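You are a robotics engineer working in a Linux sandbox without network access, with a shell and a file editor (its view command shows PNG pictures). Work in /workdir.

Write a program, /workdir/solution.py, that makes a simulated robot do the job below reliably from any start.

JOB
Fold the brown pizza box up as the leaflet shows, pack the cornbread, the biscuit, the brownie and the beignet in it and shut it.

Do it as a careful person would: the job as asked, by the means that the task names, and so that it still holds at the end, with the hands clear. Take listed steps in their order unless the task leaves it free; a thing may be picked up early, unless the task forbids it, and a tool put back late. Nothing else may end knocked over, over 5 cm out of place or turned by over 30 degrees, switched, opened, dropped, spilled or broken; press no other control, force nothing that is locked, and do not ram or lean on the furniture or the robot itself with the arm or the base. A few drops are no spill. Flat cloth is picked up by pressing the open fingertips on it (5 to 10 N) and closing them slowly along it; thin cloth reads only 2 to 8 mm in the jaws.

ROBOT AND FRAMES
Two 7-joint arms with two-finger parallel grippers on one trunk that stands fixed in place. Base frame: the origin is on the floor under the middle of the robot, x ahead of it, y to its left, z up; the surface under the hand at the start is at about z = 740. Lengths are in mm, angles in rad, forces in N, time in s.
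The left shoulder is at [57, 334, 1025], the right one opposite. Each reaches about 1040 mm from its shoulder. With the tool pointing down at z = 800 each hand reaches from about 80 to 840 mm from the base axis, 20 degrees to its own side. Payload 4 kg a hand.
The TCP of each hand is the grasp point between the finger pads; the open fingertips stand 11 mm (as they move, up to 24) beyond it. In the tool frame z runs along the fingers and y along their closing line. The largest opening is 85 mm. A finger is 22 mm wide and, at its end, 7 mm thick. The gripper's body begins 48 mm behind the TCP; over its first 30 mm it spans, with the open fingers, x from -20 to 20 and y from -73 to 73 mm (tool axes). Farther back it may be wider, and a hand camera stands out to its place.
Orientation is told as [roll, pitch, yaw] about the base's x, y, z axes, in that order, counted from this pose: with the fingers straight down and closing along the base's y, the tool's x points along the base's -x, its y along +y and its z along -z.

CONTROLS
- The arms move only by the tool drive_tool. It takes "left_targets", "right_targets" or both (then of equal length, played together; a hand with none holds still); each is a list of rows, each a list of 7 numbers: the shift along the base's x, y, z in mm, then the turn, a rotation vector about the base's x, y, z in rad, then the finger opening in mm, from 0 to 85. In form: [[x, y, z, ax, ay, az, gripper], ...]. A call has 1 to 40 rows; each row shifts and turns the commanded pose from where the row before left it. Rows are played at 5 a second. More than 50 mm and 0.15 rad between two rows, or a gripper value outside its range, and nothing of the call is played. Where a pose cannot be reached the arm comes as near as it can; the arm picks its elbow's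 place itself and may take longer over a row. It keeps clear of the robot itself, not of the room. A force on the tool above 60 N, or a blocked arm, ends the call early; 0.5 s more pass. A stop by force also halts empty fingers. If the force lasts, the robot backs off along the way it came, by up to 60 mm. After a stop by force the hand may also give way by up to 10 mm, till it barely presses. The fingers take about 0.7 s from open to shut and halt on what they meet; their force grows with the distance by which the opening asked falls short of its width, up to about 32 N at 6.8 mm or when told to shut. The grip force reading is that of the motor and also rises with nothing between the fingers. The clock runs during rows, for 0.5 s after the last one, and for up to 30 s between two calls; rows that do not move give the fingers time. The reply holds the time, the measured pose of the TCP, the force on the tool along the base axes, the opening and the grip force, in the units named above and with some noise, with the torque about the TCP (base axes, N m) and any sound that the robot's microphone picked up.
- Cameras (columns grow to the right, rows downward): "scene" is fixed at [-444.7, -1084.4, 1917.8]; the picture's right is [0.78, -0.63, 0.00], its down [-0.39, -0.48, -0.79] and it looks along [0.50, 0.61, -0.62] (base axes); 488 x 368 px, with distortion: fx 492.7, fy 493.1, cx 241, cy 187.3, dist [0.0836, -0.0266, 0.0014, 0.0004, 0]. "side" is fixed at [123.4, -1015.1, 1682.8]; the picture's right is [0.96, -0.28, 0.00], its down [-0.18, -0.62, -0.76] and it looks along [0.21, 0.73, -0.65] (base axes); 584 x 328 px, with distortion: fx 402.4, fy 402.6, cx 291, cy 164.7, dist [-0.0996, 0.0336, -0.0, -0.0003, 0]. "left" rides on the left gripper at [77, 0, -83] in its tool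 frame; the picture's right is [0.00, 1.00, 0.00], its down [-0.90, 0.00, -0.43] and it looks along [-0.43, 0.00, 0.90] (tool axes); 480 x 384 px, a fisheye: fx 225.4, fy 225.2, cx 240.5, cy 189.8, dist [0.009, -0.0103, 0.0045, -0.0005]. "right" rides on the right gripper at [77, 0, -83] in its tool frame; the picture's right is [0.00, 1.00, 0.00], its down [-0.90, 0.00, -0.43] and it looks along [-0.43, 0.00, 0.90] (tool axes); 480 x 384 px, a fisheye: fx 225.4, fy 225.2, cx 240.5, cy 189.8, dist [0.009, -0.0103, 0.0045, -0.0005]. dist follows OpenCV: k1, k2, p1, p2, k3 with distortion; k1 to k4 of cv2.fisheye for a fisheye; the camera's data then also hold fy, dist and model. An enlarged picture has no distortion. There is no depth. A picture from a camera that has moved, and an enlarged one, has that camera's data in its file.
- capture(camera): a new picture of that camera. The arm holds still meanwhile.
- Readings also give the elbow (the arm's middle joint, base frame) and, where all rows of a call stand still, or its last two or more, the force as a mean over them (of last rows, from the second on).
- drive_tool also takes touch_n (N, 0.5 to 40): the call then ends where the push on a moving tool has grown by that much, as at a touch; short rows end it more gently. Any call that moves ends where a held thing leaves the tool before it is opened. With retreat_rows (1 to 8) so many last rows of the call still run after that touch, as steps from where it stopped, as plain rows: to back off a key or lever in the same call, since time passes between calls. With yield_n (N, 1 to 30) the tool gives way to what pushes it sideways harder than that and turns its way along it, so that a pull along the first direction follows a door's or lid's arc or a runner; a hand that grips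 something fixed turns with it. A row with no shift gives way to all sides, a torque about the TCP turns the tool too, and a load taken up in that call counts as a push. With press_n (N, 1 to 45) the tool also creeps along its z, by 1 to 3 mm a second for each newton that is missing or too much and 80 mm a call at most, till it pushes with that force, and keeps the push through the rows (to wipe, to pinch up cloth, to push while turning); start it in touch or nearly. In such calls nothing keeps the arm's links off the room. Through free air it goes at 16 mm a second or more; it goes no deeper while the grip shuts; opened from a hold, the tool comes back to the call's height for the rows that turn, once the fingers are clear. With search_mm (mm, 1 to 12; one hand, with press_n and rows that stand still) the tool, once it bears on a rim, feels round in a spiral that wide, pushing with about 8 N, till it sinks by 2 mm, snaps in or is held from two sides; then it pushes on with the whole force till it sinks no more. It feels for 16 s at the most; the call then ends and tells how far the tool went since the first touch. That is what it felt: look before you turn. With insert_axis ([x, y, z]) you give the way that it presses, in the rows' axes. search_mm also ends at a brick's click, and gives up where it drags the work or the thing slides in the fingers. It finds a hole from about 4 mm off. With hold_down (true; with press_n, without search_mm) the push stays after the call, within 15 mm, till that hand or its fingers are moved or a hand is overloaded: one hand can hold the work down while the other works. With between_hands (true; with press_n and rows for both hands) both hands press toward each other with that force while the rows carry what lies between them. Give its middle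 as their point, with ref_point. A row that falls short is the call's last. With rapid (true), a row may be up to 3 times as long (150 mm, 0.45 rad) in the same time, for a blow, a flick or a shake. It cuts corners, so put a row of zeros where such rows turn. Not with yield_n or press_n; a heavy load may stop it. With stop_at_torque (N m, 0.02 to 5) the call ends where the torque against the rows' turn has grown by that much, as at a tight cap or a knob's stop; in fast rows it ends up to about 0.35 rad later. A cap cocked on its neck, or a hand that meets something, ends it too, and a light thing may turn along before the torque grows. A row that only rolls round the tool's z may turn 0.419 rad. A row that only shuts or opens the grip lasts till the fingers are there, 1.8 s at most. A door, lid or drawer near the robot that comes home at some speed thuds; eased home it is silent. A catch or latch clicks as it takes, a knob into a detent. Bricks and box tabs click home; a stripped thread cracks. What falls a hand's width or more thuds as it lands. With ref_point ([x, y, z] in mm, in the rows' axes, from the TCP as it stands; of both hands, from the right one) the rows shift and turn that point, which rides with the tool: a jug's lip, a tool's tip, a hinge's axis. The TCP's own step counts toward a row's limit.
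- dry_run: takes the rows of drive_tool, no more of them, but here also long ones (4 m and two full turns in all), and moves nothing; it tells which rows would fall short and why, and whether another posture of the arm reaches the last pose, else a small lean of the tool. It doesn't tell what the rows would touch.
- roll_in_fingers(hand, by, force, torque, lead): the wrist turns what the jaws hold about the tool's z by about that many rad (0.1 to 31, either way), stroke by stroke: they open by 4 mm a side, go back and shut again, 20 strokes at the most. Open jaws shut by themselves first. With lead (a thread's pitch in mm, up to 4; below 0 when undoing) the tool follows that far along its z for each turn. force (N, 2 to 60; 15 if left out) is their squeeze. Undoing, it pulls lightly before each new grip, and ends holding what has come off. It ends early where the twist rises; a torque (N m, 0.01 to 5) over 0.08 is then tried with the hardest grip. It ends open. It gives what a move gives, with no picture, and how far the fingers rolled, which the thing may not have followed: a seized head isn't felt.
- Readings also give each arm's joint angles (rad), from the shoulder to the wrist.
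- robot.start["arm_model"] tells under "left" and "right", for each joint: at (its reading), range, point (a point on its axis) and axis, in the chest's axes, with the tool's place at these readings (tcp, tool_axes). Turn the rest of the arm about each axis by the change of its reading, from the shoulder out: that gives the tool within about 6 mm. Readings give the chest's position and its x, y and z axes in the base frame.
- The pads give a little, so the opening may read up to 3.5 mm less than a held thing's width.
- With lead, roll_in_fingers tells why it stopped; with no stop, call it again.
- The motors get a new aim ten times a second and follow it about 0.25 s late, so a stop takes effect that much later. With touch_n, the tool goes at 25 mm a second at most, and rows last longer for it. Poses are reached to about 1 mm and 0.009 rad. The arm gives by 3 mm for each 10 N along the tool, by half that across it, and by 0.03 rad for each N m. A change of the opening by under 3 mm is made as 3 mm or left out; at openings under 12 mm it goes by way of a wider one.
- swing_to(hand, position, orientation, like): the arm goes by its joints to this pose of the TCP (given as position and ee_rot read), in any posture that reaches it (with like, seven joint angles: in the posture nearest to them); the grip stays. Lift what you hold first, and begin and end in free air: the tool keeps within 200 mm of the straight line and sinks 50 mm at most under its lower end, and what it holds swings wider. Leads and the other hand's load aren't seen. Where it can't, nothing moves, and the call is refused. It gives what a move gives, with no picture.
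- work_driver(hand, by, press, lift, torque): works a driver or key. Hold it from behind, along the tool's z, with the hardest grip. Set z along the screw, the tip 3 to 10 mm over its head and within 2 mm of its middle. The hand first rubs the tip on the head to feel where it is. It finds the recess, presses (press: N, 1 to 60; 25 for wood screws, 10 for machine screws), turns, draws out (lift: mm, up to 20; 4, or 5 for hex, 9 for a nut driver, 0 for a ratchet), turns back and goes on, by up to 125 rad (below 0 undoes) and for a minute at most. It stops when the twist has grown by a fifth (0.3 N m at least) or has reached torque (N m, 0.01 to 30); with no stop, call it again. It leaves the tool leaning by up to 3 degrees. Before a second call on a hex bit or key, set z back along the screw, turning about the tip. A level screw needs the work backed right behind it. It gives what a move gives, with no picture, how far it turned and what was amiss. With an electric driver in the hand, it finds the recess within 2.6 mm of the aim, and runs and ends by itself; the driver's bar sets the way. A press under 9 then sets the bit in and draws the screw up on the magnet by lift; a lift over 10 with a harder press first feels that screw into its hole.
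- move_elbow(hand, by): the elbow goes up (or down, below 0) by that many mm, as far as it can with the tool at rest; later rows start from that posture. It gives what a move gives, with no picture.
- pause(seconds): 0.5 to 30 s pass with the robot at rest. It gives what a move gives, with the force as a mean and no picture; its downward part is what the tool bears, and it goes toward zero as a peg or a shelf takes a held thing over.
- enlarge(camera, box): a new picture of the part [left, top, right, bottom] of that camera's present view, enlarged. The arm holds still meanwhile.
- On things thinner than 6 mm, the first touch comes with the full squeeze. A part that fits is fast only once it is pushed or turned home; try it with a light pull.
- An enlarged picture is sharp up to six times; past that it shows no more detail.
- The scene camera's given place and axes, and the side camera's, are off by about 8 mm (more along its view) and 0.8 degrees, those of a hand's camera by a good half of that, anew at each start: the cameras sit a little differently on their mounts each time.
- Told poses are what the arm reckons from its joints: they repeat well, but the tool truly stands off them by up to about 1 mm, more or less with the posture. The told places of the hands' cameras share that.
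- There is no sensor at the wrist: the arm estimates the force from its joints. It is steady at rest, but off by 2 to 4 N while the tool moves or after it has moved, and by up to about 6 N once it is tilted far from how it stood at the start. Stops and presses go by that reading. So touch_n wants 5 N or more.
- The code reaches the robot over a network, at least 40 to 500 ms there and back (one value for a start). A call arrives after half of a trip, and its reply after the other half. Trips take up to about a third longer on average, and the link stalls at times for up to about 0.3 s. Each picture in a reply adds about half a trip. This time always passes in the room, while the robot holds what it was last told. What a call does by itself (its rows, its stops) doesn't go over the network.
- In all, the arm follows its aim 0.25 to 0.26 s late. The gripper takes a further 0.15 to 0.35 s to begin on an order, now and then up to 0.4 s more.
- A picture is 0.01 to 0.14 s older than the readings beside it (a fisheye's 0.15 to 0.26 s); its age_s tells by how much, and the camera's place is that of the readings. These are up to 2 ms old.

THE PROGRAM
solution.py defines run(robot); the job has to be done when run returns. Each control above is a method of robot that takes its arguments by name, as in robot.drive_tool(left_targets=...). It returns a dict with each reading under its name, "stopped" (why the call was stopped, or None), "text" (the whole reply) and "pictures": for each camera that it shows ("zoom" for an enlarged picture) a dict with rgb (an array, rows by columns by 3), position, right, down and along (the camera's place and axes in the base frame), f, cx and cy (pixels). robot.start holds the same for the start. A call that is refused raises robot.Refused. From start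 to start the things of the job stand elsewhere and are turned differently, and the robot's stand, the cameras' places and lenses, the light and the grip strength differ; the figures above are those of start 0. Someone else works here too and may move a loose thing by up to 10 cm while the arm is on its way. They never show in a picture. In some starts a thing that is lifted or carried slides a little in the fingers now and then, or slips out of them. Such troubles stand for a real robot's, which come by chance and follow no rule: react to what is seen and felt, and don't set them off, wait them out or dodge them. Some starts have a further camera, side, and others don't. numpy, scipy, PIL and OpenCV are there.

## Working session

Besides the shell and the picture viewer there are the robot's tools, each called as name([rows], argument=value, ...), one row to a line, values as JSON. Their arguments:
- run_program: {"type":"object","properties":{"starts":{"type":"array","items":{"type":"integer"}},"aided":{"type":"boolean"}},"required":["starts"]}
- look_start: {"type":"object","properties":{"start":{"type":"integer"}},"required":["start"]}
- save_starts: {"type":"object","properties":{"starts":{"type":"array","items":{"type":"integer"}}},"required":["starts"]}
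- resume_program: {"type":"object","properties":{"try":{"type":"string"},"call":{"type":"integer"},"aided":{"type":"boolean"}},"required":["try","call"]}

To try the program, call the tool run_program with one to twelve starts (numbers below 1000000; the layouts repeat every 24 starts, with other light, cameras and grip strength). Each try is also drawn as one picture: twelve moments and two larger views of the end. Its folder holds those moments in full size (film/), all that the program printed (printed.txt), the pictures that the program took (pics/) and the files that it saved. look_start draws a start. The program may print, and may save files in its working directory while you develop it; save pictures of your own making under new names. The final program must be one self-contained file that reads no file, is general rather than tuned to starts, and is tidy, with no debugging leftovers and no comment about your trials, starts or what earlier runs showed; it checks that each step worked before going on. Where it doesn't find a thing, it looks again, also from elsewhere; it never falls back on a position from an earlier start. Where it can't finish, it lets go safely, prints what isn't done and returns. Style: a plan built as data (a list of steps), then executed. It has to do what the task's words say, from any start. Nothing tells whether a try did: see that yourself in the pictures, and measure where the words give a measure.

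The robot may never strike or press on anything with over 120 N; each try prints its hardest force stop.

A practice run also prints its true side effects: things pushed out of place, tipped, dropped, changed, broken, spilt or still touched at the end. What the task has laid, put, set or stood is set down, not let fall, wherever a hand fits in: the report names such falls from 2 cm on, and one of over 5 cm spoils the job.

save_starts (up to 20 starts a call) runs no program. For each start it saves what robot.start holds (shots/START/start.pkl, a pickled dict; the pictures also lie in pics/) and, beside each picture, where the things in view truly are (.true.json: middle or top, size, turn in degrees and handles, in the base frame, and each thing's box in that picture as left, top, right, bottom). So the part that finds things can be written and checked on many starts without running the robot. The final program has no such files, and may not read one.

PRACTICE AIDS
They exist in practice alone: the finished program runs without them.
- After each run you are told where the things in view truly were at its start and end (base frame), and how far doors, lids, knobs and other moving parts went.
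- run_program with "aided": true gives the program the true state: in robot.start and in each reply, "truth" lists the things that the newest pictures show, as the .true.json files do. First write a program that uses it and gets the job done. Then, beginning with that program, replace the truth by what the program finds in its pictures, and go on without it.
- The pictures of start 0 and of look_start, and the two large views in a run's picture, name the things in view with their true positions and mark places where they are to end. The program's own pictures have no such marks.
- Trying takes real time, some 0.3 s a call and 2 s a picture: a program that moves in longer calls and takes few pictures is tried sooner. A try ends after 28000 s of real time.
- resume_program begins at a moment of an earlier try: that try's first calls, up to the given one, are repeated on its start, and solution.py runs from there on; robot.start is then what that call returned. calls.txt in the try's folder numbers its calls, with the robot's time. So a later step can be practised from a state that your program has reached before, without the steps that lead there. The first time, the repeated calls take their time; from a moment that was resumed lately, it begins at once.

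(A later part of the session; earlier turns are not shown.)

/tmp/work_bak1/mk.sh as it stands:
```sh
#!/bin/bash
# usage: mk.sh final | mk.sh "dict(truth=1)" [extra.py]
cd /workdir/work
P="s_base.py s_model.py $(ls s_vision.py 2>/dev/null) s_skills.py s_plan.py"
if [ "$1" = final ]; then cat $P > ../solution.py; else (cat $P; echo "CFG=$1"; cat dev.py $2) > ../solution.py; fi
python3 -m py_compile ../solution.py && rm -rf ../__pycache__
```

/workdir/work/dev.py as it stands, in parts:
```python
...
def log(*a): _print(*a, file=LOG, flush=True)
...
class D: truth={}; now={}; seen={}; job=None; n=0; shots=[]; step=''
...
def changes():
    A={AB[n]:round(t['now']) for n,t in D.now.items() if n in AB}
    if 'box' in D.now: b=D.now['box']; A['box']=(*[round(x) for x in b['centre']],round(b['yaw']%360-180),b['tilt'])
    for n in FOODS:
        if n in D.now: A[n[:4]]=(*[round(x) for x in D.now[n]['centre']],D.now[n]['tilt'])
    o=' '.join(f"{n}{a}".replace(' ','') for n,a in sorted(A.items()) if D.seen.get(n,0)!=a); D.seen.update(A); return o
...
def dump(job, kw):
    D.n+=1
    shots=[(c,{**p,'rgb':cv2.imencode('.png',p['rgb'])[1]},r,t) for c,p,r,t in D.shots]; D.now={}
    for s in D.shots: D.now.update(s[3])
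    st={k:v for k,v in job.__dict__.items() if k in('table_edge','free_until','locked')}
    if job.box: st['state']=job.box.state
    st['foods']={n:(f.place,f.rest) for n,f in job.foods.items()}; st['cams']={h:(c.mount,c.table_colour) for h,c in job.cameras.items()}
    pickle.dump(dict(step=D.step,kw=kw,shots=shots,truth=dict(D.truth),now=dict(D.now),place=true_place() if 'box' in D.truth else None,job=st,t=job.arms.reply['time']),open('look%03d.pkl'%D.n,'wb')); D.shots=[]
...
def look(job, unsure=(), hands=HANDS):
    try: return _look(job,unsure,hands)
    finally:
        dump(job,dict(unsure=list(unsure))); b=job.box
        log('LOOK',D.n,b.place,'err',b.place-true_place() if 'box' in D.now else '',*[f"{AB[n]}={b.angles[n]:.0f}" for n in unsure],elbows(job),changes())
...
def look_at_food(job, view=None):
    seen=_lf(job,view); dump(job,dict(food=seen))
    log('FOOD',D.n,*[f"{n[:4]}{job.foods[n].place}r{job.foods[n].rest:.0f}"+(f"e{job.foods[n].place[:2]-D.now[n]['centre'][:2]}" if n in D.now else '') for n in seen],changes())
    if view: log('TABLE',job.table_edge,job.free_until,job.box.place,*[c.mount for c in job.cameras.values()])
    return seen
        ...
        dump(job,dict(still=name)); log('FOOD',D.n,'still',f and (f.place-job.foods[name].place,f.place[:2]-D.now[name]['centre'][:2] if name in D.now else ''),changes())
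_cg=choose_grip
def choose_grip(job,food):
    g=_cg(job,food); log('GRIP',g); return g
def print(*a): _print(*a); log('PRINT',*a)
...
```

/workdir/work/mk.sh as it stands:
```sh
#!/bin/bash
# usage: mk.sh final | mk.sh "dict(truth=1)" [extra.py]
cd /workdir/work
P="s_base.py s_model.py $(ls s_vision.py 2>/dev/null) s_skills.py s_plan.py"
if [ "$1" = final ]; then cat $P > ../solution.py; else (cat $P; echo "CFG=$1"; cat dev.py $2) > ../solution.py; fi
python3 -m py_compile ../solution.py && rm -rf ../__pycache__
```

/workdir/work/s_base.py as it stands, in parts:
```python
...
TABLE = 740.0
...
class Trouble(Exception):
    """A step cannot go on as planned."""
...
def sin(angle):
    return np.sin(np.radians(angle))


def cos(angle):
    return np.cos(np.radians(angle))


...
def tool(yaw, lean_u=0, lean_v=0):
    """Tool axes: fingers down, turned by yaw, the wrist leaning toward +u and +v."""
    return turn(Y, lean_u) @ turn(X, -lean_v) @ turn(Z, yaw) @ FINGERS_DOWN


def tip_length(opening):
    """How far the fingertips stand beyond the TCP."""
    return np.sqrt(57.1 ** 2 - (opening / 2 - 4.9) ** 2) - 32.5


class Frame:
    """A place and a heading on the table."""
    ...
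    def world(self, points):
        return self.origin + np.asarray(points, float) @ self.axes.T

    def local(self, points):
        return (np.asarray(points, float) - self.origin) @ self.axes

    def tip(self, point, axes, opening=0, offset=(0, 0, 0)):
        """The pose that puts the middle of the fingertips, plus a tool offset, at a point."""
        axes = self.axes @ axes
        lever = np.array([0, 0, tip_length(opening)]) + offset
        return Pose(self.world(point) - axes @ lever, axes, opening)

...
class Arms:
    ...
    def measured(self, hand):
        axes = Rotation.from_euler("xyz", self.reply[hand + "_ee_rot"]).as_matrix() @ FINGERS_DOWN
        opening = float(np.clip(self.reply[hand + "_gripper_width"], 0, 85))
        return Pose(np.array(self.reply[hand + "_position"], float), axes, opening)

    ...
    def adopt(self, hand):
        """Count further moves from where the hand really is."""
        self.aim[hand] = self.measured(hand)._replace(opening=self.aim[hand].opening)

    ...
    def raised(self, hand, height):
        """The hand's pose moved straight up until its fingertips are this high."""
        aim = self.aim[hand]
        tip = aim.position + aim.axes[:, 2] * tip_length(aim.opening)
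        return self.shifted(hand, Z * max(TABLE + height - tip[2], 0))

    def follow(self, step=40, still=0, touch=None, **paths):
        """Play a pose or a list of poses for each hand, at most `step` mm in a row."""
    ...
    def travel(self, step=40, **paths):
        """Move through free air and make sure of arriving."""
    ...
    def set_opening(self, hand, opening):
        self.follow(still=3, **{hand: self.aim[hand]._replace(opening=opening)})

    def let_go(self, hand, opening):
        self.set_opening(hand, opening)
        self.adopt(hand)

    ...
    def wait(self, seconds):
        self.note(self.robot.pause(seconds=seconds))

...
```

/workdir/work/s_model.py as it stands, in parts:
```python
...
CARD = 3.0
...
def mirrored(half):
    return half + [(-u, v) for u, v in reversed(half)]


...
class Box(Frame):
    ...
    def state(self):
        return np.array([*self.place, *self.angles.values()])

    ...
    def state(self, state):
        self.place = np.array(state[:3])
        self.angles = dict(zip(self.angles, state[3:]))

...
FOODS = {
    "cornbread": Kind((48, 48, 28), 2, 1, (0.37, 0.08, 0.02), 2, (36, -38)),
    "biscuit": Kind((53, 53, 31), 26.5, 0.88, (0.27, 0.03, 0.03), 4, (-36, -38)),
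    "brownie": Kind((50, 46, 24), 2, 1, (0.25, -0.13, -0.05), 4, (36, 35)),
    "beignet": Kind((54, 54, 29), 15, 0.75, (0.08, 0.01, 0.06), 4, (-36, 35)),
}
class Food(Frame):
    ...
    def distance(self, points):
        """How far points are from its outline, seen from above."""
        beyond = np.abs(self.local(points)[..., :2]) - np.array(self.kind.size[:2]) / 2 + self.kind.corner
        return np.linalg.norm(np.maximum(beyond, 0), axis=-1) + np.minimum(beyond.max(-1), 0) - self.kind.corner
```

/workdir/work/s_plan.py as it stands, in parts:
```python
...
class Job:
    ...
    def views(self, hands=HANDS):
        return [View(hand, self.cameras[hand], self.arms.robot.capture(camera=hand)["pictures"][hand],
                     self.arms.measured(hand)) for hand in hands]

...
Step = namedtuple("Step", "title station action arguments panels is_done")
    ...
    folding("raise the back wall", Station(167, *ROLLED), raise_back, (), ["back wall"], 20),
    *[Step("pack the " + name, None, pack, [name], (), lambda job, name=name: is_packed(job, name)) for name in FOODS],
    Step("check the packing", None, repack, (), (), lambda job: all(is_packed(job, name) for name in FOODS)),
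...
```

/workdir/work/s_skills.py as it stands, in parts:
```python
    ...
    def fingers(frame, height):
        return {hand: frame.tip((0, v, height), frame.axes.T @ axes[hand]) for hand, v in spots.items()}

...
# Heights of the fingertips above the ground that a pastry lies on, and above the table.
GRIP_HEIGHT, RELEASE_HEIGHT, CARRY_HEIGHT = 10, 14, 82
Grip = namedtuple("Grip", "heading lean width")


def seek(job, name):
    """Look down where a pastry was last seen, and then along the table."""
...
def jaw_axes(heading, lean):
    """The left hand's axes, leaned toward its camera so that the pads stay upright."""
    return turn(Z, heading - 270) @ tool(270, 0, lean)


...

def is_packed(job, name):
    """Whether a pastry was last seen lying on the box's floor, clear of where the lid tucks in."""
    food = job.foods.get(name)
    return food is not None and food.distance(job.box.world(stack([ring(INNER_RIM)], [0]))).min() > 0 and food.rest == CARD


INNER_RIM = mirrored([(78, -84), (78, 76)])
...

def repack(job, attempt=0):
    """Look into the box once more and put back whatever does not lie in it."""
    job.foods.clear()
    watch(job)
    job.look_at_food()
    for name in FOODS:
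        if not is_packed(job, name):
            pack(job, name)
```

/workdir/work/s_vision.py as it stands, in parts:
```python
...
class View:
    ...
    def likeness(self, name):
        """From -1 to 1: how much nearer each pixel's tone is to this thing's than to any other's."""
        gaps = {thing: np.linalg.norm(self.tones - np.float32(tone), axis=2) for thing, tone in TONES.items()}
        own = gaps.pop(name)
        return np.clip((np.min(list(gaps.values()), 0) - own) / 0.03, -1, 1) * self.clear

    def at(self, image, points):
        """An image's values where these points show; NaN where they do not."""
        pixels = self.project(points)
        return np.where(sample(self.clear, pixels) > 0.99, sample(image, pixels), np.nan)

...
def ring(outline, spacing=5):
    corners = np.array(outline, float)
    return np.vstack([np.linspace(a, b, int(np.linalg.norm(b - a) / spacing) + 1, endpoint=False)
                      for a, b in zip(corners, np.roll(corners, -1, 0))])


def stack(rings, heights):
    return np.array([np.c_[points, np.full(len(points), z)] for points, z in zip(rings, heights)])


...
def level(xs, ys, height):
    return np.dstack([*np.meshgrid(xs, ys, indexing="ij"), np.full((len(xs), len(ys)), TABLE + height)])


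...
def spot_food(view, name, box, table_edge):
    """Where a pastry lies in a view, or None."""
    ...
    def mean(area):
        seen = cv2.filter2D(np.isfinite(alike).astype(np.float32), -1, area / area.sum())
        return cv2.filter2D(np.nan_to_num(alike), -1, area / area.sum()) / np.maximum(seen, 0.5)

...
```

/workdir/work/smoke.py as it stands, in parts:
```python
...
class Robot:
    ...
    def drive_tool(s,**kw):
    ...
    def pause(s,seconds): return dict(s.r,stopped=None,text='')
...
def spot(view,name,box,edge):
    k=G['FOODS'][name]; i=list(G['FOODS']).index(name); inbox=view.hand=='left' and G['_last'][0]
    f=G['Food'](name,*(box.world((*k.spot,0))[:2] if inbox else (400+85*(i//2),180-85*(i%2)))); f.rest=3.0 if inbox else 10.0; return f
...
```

```bash
cd /workdir/work; cat > st3.py <<'EOF'
import re,glob,numpy as np,sys
for f in sorted(glob.glob('/workdir/runs/%s*/log.txt'%sys.argv[1])):
    h=None;o=[]
    for l in open(f):
        if l.startswith('====='): name=l.split()[4][:4] if 'pack the' in l else ''; k=0
        if l.startswith('GRIP'): h=float(re.search(r'heading=(?:np.float64\()?([\d.]+)',l)[1])
        m=re.match(r'FOOD \d+ still \(array\(\[([^\]]*)\]',l)
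        if m:
            d=np.array([float(x) for x in m[1].split(',')])[:2]; a=np.radians(h); k+=1
            x=d@(np.cos(a),np.sin(a)); y=d@(-np.sin(a),np.cos(a))
            if max(abs(x),abs(y))>3.5: o.append(f'{name}{k}:x{x:.0f},y{y:.0f}')
    print(f.split('/')[3],*o)
EOF
python3 st3.py 037; ls ../runs | tail -2; grep -E "XX|PRINT|->" ../runs/044*/log.txt | cut -c1-400
```

```text
037_start65 corn2:x10,y1 corn3:x12,y3 brow1:x4,y-0 brow3:x-2,y4
037_start66 corn3:x7,y7 brow3:x-4,y-3 beig2:x-5,y-0 beig3:x-7,y2
037_start67
037_start68
037_start69
037_start70 corn2:x11,y-0 corn3:x7,y4 bisc2:x-48,y-10 bisc3:x-48,y-11 brow2:x4,y0 brow3:x1,y4 beig2:x-5,y-1 beig3:x-6,y1
037_start71 brow1:x4,y1 beig2:x-6,y1 beig3:x-9,y2
037_start73
043_start73
044_start73
XX pack the cornbread 46.5 46.4/4.8 46.4/5.3 47.6/1.6 47.2/2.5 46.4/5.8 46.4/5.7 46.4/5.2 46.4/5.0 46.4/5.6 46.4/5.8 46.4/5.1 46.4/5.2 46.4/5.3 47.2/1.4 47.2/2.6 46.4/5.5 46.4/5.0 46.4/5.8 46.4/5.3 46.4/5.7 46.4/5.6 47.6/1.4 47.2/2.2 46.4/5.0 46.4/5.0
  -> True {'FR': 90, 'WT': 90, 'IW': 90, 'BW': 39, 'flap': 56, 'NW': 90, 'nwg': 89, 'nbe': 83, 'nfe': 90, 'FW': 90, 'fwg': 89, 'fbe': 83, 'ffe': 90}
XX pack the biscuit 51 52.0/1.6 52.0/0.7 51.6/2.6 52.0/0.9 51.6/2.7 52.0/0.6 51.6/2.7 52.0/0.8 52.0/0.3 51.6/2.8 52.0/0.9 51.6/2.6 52.0/0.9 52.0/0.4 51.6/2.7 52.0/0.8 52.0/0.7 51.6/1.8 52.0/0.7 51.6/2.2 52.0/0.9 52.0/0.0 51.6/2.1 52.0/0.5 52.0/0.0
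XX pack the biscuit 51 51.6/1.0 51.6/1.4 51.6/0.4 51.6/0.1 51.6/0.0 51.6/0.0 51.6/2.2 51.6/1.1 51.6/0.2 51.6/0.2 51.6/0.0 51.6/0.1 51.6/0.1 51.6/2.4 51.6/1.0 51.6/0.6 51.6/0.3 51.6/0.2 51.6/0.1 51.6/0.0 51.6/0.2 51.6/0.0 51.6/2.2 51.6/0.6 51.6/0.8
XX pack the biscuit 51 51.6/1.3 51.6/0.7 51.6/2.3 51.6/0.9 51.6/0.6 51.6/2.2 51.6/1.0 51.6/0.3 51.6/0.7 51.6/2.7 51.6/0.6 51.6/0.8 51.6/0.3 51.6/2.6 51.6/0.9 51.6/0.5 51.6/0.3 51.6/2.4 51.6/1.2 51.6/0.5 51.6/0.3 51.6/2.3 51.6/0.5 51.6/0.7 51.6/0.3
XX pack the biscuit 51 51.6/0.9 52.0/1.0 51.6/3.2 51.6/0.3 52.0/0.5 51.6/2.3 51.6/1.2 52.0/0.1 51.6/2.3 51.6/0.9 52.0/0.3 51.6/2.3 51.6/1.1 52.0/0.8 51.6/2.1 51.6/0.8 52.0/0.8 51.6/2.5 51.6/1.3 52.0/0.6 51.6/2.1 51.6/0.9 52.0/0.2 51.6/2.2 51.6/0.7
  -> True {'FR': 90, 'WT': 90, 'IW': 90, 'BW': 39, 'flap': 56, 'NW': 90, 'nwg': 89, 'nbe': 83, 'nfe': 90, 'FW': 90, 'fwg': 89, 'fbe': 83, 'ffe': 90}
XX pack the brownie 43.5 43.6/1.4 44.0/1.2 42.8/1.1 43.2/0.8 42.8/1.3 45.2/0.2! 43.6/1.1 43.6/0.6 44.0/0.4 44.0/0.8 44.0/0.2 43.2/0.6 44.0/0.9 44.0/0.7 44.0/0.7 44.0/0.2 43.2/0.6 44.0/1.0 44.0/0.7 44.0/0.8 44.0/0.1 43.6/0.7 43.6/0.9 44.0/1.1 44.0/1.2
XX pack the brownie 47.5 47.6/0.8 48.4/0.8! 47.6/0.8 47.6/0.9 48.0/0.3 46.0/1.5 48.0/0.1 48.4/1.1 47.6/0.9 48.0/1.1 48.4/0.6 48.4/1.1 47.6/0.7 48.0/1.0 46.0/1.1 48.0/0.9 47.6/1.7 47.6/1.1 48.0/1.1 48.0/0.3 47.6/0.9 48.0/0.9 48.0/0.7 48.0/0.2 47.6/1.4
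  -> True {'FR': 90, 'WT': 90, 'IW': 90, 'BW': 39, 'flap': 56, 'NW': 90, 'nwg': 89, 'nbe': 83, 'nfe': 90, 'FW': 90, 'fwg': 89, 'fbe': 83, 'ffe': 90}
XX pack the beignet 52 52.8/2.9 52.4/0.1! 52.4/0.0 52.4/0.0 52.4/0.2 52.4/0.0 52.4/0.0 52.4/0.0 52.4/0.1 52.4/0.1 52.4/0.1 52.4/0.2 52.4/0.1 52.4/0.0 52.4/0.0 52.4/0.0 52.4/0.1 52.4/0.0 52.4/0.0 52.4/0.0 52.4/0.2 52.4/0.1 52.4/0.2 52.4/0.1 52.4/0.1
XX pack the beignet 52 52.4/0.1 52.4/0.0 52.4/0.1 52.4/0.0 52.4/0.0 52.4/0.1 52.4/0.1 52.4/0.0 52.4/0.0 52.4/0.0 52.4/0.1 52.4/0.0 52.4/0.1 52.4/0.0 52.4/0.0 52.4/0.1 52.4/0.1 52.0/0.0 52.0/0.1 52.0/0.1 52.0/0.1 52.0/0.1 52.0/0.0 52.0/0.0 52.0/0.0
XX pack the beignet 52 52.4/0.0 52.4/0.0 52.4/0.1 52.4/0.1 52.4/0.0 52.4/0.1 52.4/0.1 52.4/0.1 52.4/0.1 52.4/0.0 52.4/0.1 52.4/0.1 52.4/0.0 52.4/0.1 52.4/0.0 52.4/0.1 52.4/0.1 52.4/0.1 52.4/0.1 52.4/0.1 52.4/0.0 52.4/0.0 52.4/0.1 52.4/0.1 52.4/0.1
XX pack the beignet 52 52.4/0.0 52.4/0.1 52.4/0.1 52.4/0.1 52.4/0.1 52.4/0.1 52.4/0.0 52.4/0.1 52.4/0.1 52.4/0.1 52.4/0.1 52.4/0.1 52.4/0.1 52.4/0.0 52.4/0.0 52.4/0.0 52.4/0.1 52.4/0.1 52.0/0.2 52.0/0.0 52.0/0.1 52.0/0.1 52.0/0.1 52.0/0.0 52.0/0.1
  -> False {'FR': 90, 'WT': 90, 'IW': 90, 'BW': 39, 'flap': 56, 'NW': 90, 'nwg': 89, 'nbe': 83, 'nfe': 90, 'FW': 90, 'fwg': 89, 'fbe': 83, 'ffe': 90}
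PRINT Not done: pack the beignet
```

```bash
cd /workdir/runs; for s in 70 73; do awk '/===== 13/,/===== 14/' 037_start$s/log.txt | sed -n 9,22p | cut -c1-220; echo; done; awk '/===== 12/,/===== 13/' 044_start73/log.txt | grep -v XX | cut -c1-170 | sed -n '10,24p;36,60p'
```

```text
 t664 tra pack:1096 l[-7,226,52] F[-1,0,1] w66/0 | 
FOOD 63 still (array([-1.8,  4.7,  0.7]), array([-2.5,  3.8])) 
 t668  pack:1098 l[-7,227,23] F[-2,0,2] w66/0 | 
FOOD 64 still (array([-0.4,  5.7, -8.1]), array([-1. ,  4.8])) 
 t672 set grasp:1055 l[-8,227,19] F[-1,-1,2] w50/1 r[0,-330,270] F[-2,2,-0] w0/35 | beig(416,125,765,0)
 t672 set grasp:1055 l[-8,227,19] F[-1,-1,2] w50/1 | 
 t673 hol holds:1047 l[-8,227,19] F[-1,-1,2] w50/1 | 
 t674 hol holds:1047 l[-8,227,19] F[-1,-1,2] w50/0 | 
 t675 hol holds:1047 l[-8,227,19] F[-1,-1,2] w50/1 | 
 t677 tra pack:1103 l[-8,227,81] F[-1,1,-1] w50/1 | beig(416,125,827,0)
 t679 tra pack:1104 l[-36,139,81] F[-1,1,-1] w50/1 | beig(387,36,826,0)
LOOK 65 [ 421.5 -103.9   -0.6] err [ 0.2 -0.3 -0.1] lE[194,141,1376] j1 1.0 j7 -2.0 rE[126,-443,1425] j1 -1.0 j7 0.3 beig(387,37,826,0)
 t681 tra set_down:1085 l[-36,35,82] F[-2,1,-1] w50/2 | beig(386,-67,827,0)
 t684 set set_down:1086 l[-36,36,24] F[-2,0,1] w50/1 | beig(386,-67,770,0)

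 t1015 tra pack:1096 l[-3,207,52] F[1,-0,-3] w67/0 | 
FOOD 68 still (array([0.9, 0.2, 1.7]), array([ 0.7, -0.4])) 
 t1019  pack:1098 l[-3,206,24] F[-1,1,-1] w66/0 | 
FOOD 69 still (array([1.7, 0.7, 1.5]), array([1.5, 0. ])) 
 t1024 set grasp:1055 l[-3,206,20] F[-1,-0,-2] w50/1 r[-0,-330,270] F[1,-1,2] w0/34 | beig(423,26,765,0)
 t1024 set grasp:1055 l[-3,206,20] F[-1,-0,-2] w50/1 | 
 t1025 hol holds:1047 l[-3,206,20] F[-1,-0,-2] w50/1 | 
 t1026 hol holds:1047 l[-3,207,20] F[-1,-0,-2] w50/1 | 
 t1027 hol holds:1047 l[-3,207,20] F[-1,-0,-2] w50/0 | 
 t1029 tra pack:1103 l[-3,207,82] F[-0,1,-4] w50/1 | beig(423,26,826,0)
 t1031 tra pack:1104 l[-36,140,80] F[-2,1,-5] w50/1 | beig(390,-41,825,0)
LOOK 70 [ 426.8 -181.2   -0.4] err [ 1.2  1.2 -0.1] lE[198,104,1352] j1 1.0 j7 -2.2 rE[118,-552,1378] j1 -1.3 j7 0.2 
 t1033 tra set_down:1085 l[-36,35,82] F[-0,0,-4] w50/0 | beig(391,-146,826,0)
 t1037 set set_down:1086 l[-36,35,24] F[-1,0,-1] w50/1 | beig(391,-145,768,0)

FOOD 38 still (array([-0.3,  1.6,  0.4]), array([-1. , -1.7])) 
 t1830  pack:1098 l[-16,288,22] F[-1,2,-3] w58/0 | 
FOOD 39 still (array([1. , 1.6, 1.1]), array([ 0.4, -1.6])) 
 t1986 tra pack:1103 l[-17,288,82] F[-0,0,-4] w44/0 | brow(409,111,824,0)
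 t1988 tra pack:1104 l[36,140,82] F[0,1,-3] w44/0 | beig(423,25,764,0) brow(477,46,762,90)
LOOK 40 [ 426.5 -181.3   -0.4] err [ 0.5  0.7 -0.4] lE[234,89,1323] j1 1.0 j7 -2.1 rE[116,-553,1378] j1 -1.3 j7 0.2 
 t1990 tra set_down:1085 l[36,35,81] F[-2,1,-4] w44/0 | 
 t1994 set set_down:1086 l[36,36,24] F[-0,2,-2] w44/0 | 
 t1996 set set_down:1087 l[36,35,16] F[-0,2,-2] w44/0 | 
 t1997 set let_go:212 l[36,35,18] F[-0,2,-2] w52/0 | 
 t1999 tra set_down:1089 l[37,35,111] F[-2,1,-3] w52/0 | 
 t2000 tra watch:683 l[36,35,130] F[-0,2,-3] w52/0 r[-0,-330,270] F[1,-2,1] w0/33 | 
 t2002 tra watch:686 l[-0,20,174] F[-1,4,-3] w0/33 r[-0,-330,270] F[2,-2,2] w0/34 | 
LOOK 41 [ 425.6 -181.3   -0.2] err [0.  1.1 0.1] lE[204,69,1322] j1 1.1 j7 -2.3 rE[116,-553,1378] j1 -1.3 j7 0.2 
FOOD 42 corn[ 461.  -221.7    0. ]r3e[-1.  -3.7] bisc[ 387.5 -216.7    4.5]r3e[-3.5  2.3] 
 t2171 tra pack:1103 l[44,228,81] F[1,3,-4] w48/1 | brow(477,47,822,90)
 t2174 tra pack:1104 l[35,139,82] F[2,2,-4] w48/0 | brow(461,-36,822,90)
LOOK 47 [ 426.2 -181.3   -0.4] err [ 0.6  1.1 -0.1] lE[221,77,1320] j1 1.0 j7 -2.0 rE[116,-552,1378] j1 -1.3 j7 0.2 
 t2176 tra set_down:1085 l[36,35,82] F[-0,3,-6] w48/1 | brow(462,-140,820,90)
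 t2180 set set_down:1086 l[36,35,26] F[-0,1,-1] w48/1 | brow(463,-140,765,90)
 t2181 set set_down:1087 l[36,35,17] F[2,0,-2] w48/2 | brow(462,-140,765,90)
 t2183 set let_go:212 l[36,35,18] F[2,1,-4] w56/0 | 
 t2185 tra set_down:1089 l[36,35,112] F[1,1,-6] w56/0 | 
 t2186 tra watch:683 l[36,35,129] F[1,0,-3] w56/0 r[-0,-330,270] F[2,-2,2] w0/33 | 
 t2188 tra watch:686 l[-0,20,176] F[2,2,-4] w0/25 r[-0,-330,270] F[2,-2,2] w0/32 | 
LOOK 48 [ 425.7 -181.4   -0.3] err [0.1 1.  0.1] lE[194,61,1319] j1 1.1 j7 -2.2 rE[116,-552,1378] j1 -1.3 j7 0.2 
FOOD 49 corn[ 461.5 -222.8    0. ]r3e[-0.5 -4.8] bisc[ 387.5 -216.3   -6. ]r3e[-3.5  2.7] brow[ 466.  -143.8  148.5]r3e[ 4.  -3.8] 
  -> True {'FR': 90, 'WT': 90, 'IW': 90, 'BW': 39, 'flap': 56, 'NW': 90, 'nwg': 89, 'nbe': 83, 'nfe': 90, 'FW': 90, 'fwg': 89, 'fbe': 83, 'ffe': 90}
===== 13 pack the beignet t2188.2 real 1694
```

```bash
cd /workdir/work; cp s_*.py bak/; python3 - <<'EOF'
import re
s=open('s_skills.py').read()
a=s.index('def is_packed'); b=s.index('def repack')
new='''INNER_RIM = stack([ring(mirrored([(78, -84), (78, 76)]))], [0])


def is_packed(job, name):
    """Whether a pastry was last seen lying on the box's floor, clear of where the lid tucks in."""
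    food = job.foods.get(name)
    return food is not None and food.rest == CARD and food.distance(job.box.world(INNER_RIM)).min() > 0


def is_on_spot(job, name):
    return is_packed(job, name) and np.abs(job.box.local(job.foods[name].origin)[:2] - FOODS[name].spot).max() < 15


def grasp(arms, opening):
    """Shut the left hand no further than it takes to feel a soft thing; tell the opening."""
    for opening in opening - 1.25 * np.arange(4):
        arms.set_opening("left", opening + 3.3)
        arms.set_opening("left", opening)
        forces = []
        for _ in range(3):
            arms.wait(0.5)
            forces.append(arms.reply["left_grasp_force"])
        if np.mean(forces) > LEAST_GRIP:
            return opening
        arms.let_go("left", opening + 7)
    raise Trouble("the fingers have found nothing")


def in_hand(job, name):
    """Whether a pastry's top shows between the left hand's fingers."""
    view, pose = job.views(["left"])[0], job.arms.measured("left")
    x, y, z = pose.position + pose.axes[:, 2] * tip_length(pose.opening)
    patch = level(x + np.arange(-12, 13, 3), y + np.arange(-12, 13, 3), z - TABLE - GRIP_HEIGHT + FOODS[name].size[2])
    return seen_mean(view.at(view.likeness(name), patch).ravel()) > 0


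def still_there(job, name, tolerance):
    """A pastry as it is seen now. It has to be about where it was, across and along the closing line."""
    food = spot_food(job.views(["left"])[0], name, job.box, job.table_edge)
    axes = job.arms.aim["left"].axes[:, :2]
    if food is None or np.any(np.abs((food.origin - job.foods[name].origin) @ axes) > tolerance):
        raise Trouble(f"the {name} has been moved")
    return food


def pack(job, name, attempt=0):
    """Lift a pastry with a light grip and set it down on its spot in the box."""
    arms, box = job.arms, job.box
    food = seek(job, name)

    def jaws(frame, point, heading, opening):
        return frame.tip(point, jaw_axes(heading, grip.lean), grip.width)._replace(opening=opening)

    def over(height, opening):
        return jaws(Frame(*food.place[:2]), (0, 0, height), grip.heading, opening)

    def inside(height, opening, v=food.kind.spot[1]):
        return jaws(box, (food.kind.spot[0], v, height), 270, opening)

    def carry(pose):
        arms.travel(20, left=pose)
        if not in_hand(job, name):
            raise Trouble(f"the {name} is not in the hand")

    def set_down(pose, rest):
        carry(pose(CARRY_HEIGHT, opening))
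        arms.follow(4, touch=7, left=pose(rest + RELEASE_HEIGHT + 8, opening))
        arms.follow(4, left=pose(rest + RELEASE_HEIGHT, opening))
        arms.let_go("left", grip.width + 6)
        arms.travel(20, left=pose(110, grip.width + 6))

    grip = choose_grip(job, food)
    arms.travel(left=over(135, grip.width + 12))
    food = job.foods[name] = still_there(job, name, 12)
    grip = choose_grip(job, food)
    arms.travel(25, left=over(100, grip.width + 12))
    arms.travel(25, left=over(food.rest + food.kind.size[2] + 10, grip.width + 12))
    still_there(job, name, (16, 6))
    arms.follow(2, touch=6, left=over(food.rest + (RELEASE_HEIGHT if food.rest == CARD else GRIP_HEIGHT), grip.width + 12))
    still_there(job, name, (18, 10))
    opening = grasp(arms, grip.width - food.kind.squeeze)
    del job.foods[name]
    try:
        carry(over(CARRY_HEIGHT, opening))
        carry(inside(CARRY_HEIGHT, opening, 140))
        job.look(hands=["right"])
        set_down(inside, CARD)
    except Trouble:
        if in_hand(job, name):
            arms.travel(15, left=arms.raised("left", CARRY_HEIGHT))
            set_down(over, food.rest)
        raise
    watch(job)
    job.look_at_food()


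'''
s=s[:a]+new+s[b:]
s=s.replace('''CARRY_HEIGHT = 10, 14, 82
''','''CARRY_HEIGHT = 10, 14, 82
LEAST_GRIP = 1.1  # N
''')
open('s_skills.py','w').write(s)
m=open('s_model.py').read()
m=m.replace('(0.37, 0.08, 0.02), 2,','(0.37, 0.08, 0.02), 1.5,').replace('(0.27, 0.03, 0.03), 4,','(0.27, 0.03, 0.03), 3.5,').replace('(0.08, 0.01, 0.06), 4,','(0.08, 0.01, 0.06), 2.3,')
open('s_model.py','w').write(m)
p=open('s_plan.py').read()
p=p.replace("name=name: is_packed(job, name))","name=name: is_on_spot(job, name))")
open('s_plan.py','w').write(p)
d=open('dev.py').read()
d=d.replace("_cg=choose_grip","""_ih=in_hand
def in_hand(job,name):
    global seen_mean
    sm=seen_mean; v=[]
    def seen_mean(x): v.append((sm(x),np.isfinite(x).mean())); return v[-1][0]
    try: r=_ih(job,name)
    finally: seen_mean=sm
    dump(job,dict(hand=name)); log('FOOD',D.n,'hand %s %.2f %.2f'%(name,*v[0]),D.now.get(name,{}).get('centre'),changes()); return r
_cg=choose_grip""")
open('dev.py','w').write(d)
EOF
cat > xh.py <<'EOF'

_grasp=grasp
def grasp(arms, opening):
    r=arms.robot.r
    def row(o,dz=0): return [0,0,dz,0,0,0,float(o)]
    def go(rows,**k): return r.drive_tool(left_targets=rows,**k)
    out=[]
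    for i in range(12):
        go([row(opening+3.3)]*4); q=go([row(opening)]*4)
        if q['stopped']: go([row(opening)]*4)
        p=r.pause(seconds=1)
        out.append(f"{p['left_gripper_width']-opening:.1f}/{p['left_grasp_force']:.0f}"+('!' if q['stopped'] else ''))
        go([row(opening+7)]*3)
        if q['stopped'] or p['left_gripper_width']<opening-.55: break
    arms.wait(.5); arms.adopt('left')
    o=_grasp(arms,opening)
    log('XX',D.step[9:13],*out,'=> %.1f'%(opening-o),arms.reply['left_grasp_force'])
    return o
def xpack(job,name,attempt=0):
    box=job.box; real=box.state.copy()
    food=seek(job,name); food.kind=FOODS[name]=food.kind._replace(spot=tuple(box.local(food.origin)[:2]))
    arms=job.arms
    def over(height,opening,dy=0): return Frame(*food.place[:2]).tip((0,dy,height),jaw_axes(grip.heading,grip.lean),grip.width)._replace(opening=opening)
    grip = choose_grip(job, food)
    arms.travel(left=over(135, grip.width + 12))
    food = job.foods[name] = still_there(job, name, 12)
    grip = choose_grip(job, food)
    arms.travel(25, left=over(100, grip.width + 12))
    arms.travel(25, left=over(food.rest + food.kind.size[2] + 10, grip.width + 12))
    still_there(job, name, (16, 6))
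    arms.follow(2, touch=6, left=over(food.rest + GRIP_HEIGHT, grip.width + 12))
    still_there(job, name, (18, 10))
    opening = grasp(arms, grip.width - food.kind.squeeze)
    for dy in (0,-150,0):
        arms.travel(20,left=over(82,opening,dy))
        if not in_hand(job,name): raise Trouble('not in hand')
    arms.follow(4,left=over(food.rest+14,opening)); arms.let_go('left',grip.width+6); arms.travel(20,left=over(82,grip.width+6)); in_hand(job,name)
    arms.travel(20,left=over(130,grip.width+6))
def park(job,attempt=0): job.arms.travel(right=Frame().tip((400,-480,270),tool(180)))
PLAN=[PLAN[0],Step('park',None,park,(),(),lambda j:True)]+[Step('pack the '+n,None,xpack,[n],(),lambda j:True) for n in FOODS]
def watch(job,unsure=()): pass
EOF
./mk.sh "dict()"; cat smoke.py; python3 smoke.py | tail -3
```

```text
# runs solution.py against a kinematic mock with stubbed vision: catches python errors only
import pickle,os,sys,numpy as np
from scipy.spatial.transform import Rotation as R
os.makedirs('/tmp/smoke',exist_ok=True); os.chdir('/tmp/smoke')
G={'__name__':'sol'}; exec(compile(open('/workdir/solution.py').read(),'solution.py','exec'),G)
class Robot:
    class Refused(Exception): pass
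    def __init__(s):
        s.start=pickle.load(open('/workdir/shots/9/start.pkl','rb')); s.r={k:v for k,v in s.start.items() if k!='pictures'}; s.n=0
    def drive_tool(s,**kw):
        s.n+=1
        for h in('left','right'):
            rows=kw.get(h+'_targets',[]); assert len(rows)<=40
            for row in rows:
                assert np.linalg.norm(row[:3])<=50 and np.linalg.norm(row[3:6])<=.15 and 0<=row[6]<=85,row
                s.r[h+'_position']=np.add(s.r[h+'_position'],row[:3]); s.r[h+'_ee_rot']=(R.from_rotvec(row[3:6])*R.from_euler('xyz',s.r[h+'_ee_rot'])).as_euler('xyz'); s.r[h+'_gripper_width']=row[6]; s.r[h+'_grasp_force']=3
            s.r[h+'_ft_force']=[0,0,max(0,770-s.r[h+'_position'][2])*2]
        s.r['time']+=1; return dict(s.r,stopped=None,text='heard: click, click')
    def pause(s,seconds): return dict(s.r,stopped=None,text='')
    def capture(s,camera): return dict(pictures=s.start['pictures'],text='')
def spot(view,name,box,edge):
    k=G['FOODS'][name]; i=list(G['FOODS']).index(name); inbox=view.hand=='left' and G['_last'][0]
    f=G['Food'](name,*(box.world((*k.spot,0))[:2] if inbox else (400+85*(i//2),180-85*(i%2)))); f.rest=3.0 if inbox else 10.0; return f
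G["View"].at=lambda s,i,p:np.zeros(1); G['_last']=[False]; _w=G['watch']; _s=G['seek']
def w(job,*a,**k): G['_last'][0]=True; return _w(job,*a,**k)
def sk(job,*a,**k): G['_last'][0]=False; return _s(job,*a,**k)
G.update(find_blank=lambda v:G['Box'](463,-234,-25),calibrate=lambda *a:None,map_table=lambda *a:(300,59),track_box=lambda *a,**k:None,spot_food=spot,watch=w,seek=sk)
r=Robot(); G['run'](r); print(r.n,'calls')
pack the cornbread: the cornbread is not in the hand
Not done: pack the cornbread; pack the biscuit; pack the brownie; pack the beignet; check the packing; shut the lid
308 calls
```

```bash
cd /workdir/work; sed -i 's/lambda s,i,p:np.zeros(1)/lambda s,i,p:np.ones(1)/' smoke.py; python3 smoke.py | tail -3; ./mk.sh "dict()" xh.py;  python3 smoke.py | tail -3
```

```text
The box is folded, packed and shut.
344 calls
The box is folded, packed and shut.
207 calls
```

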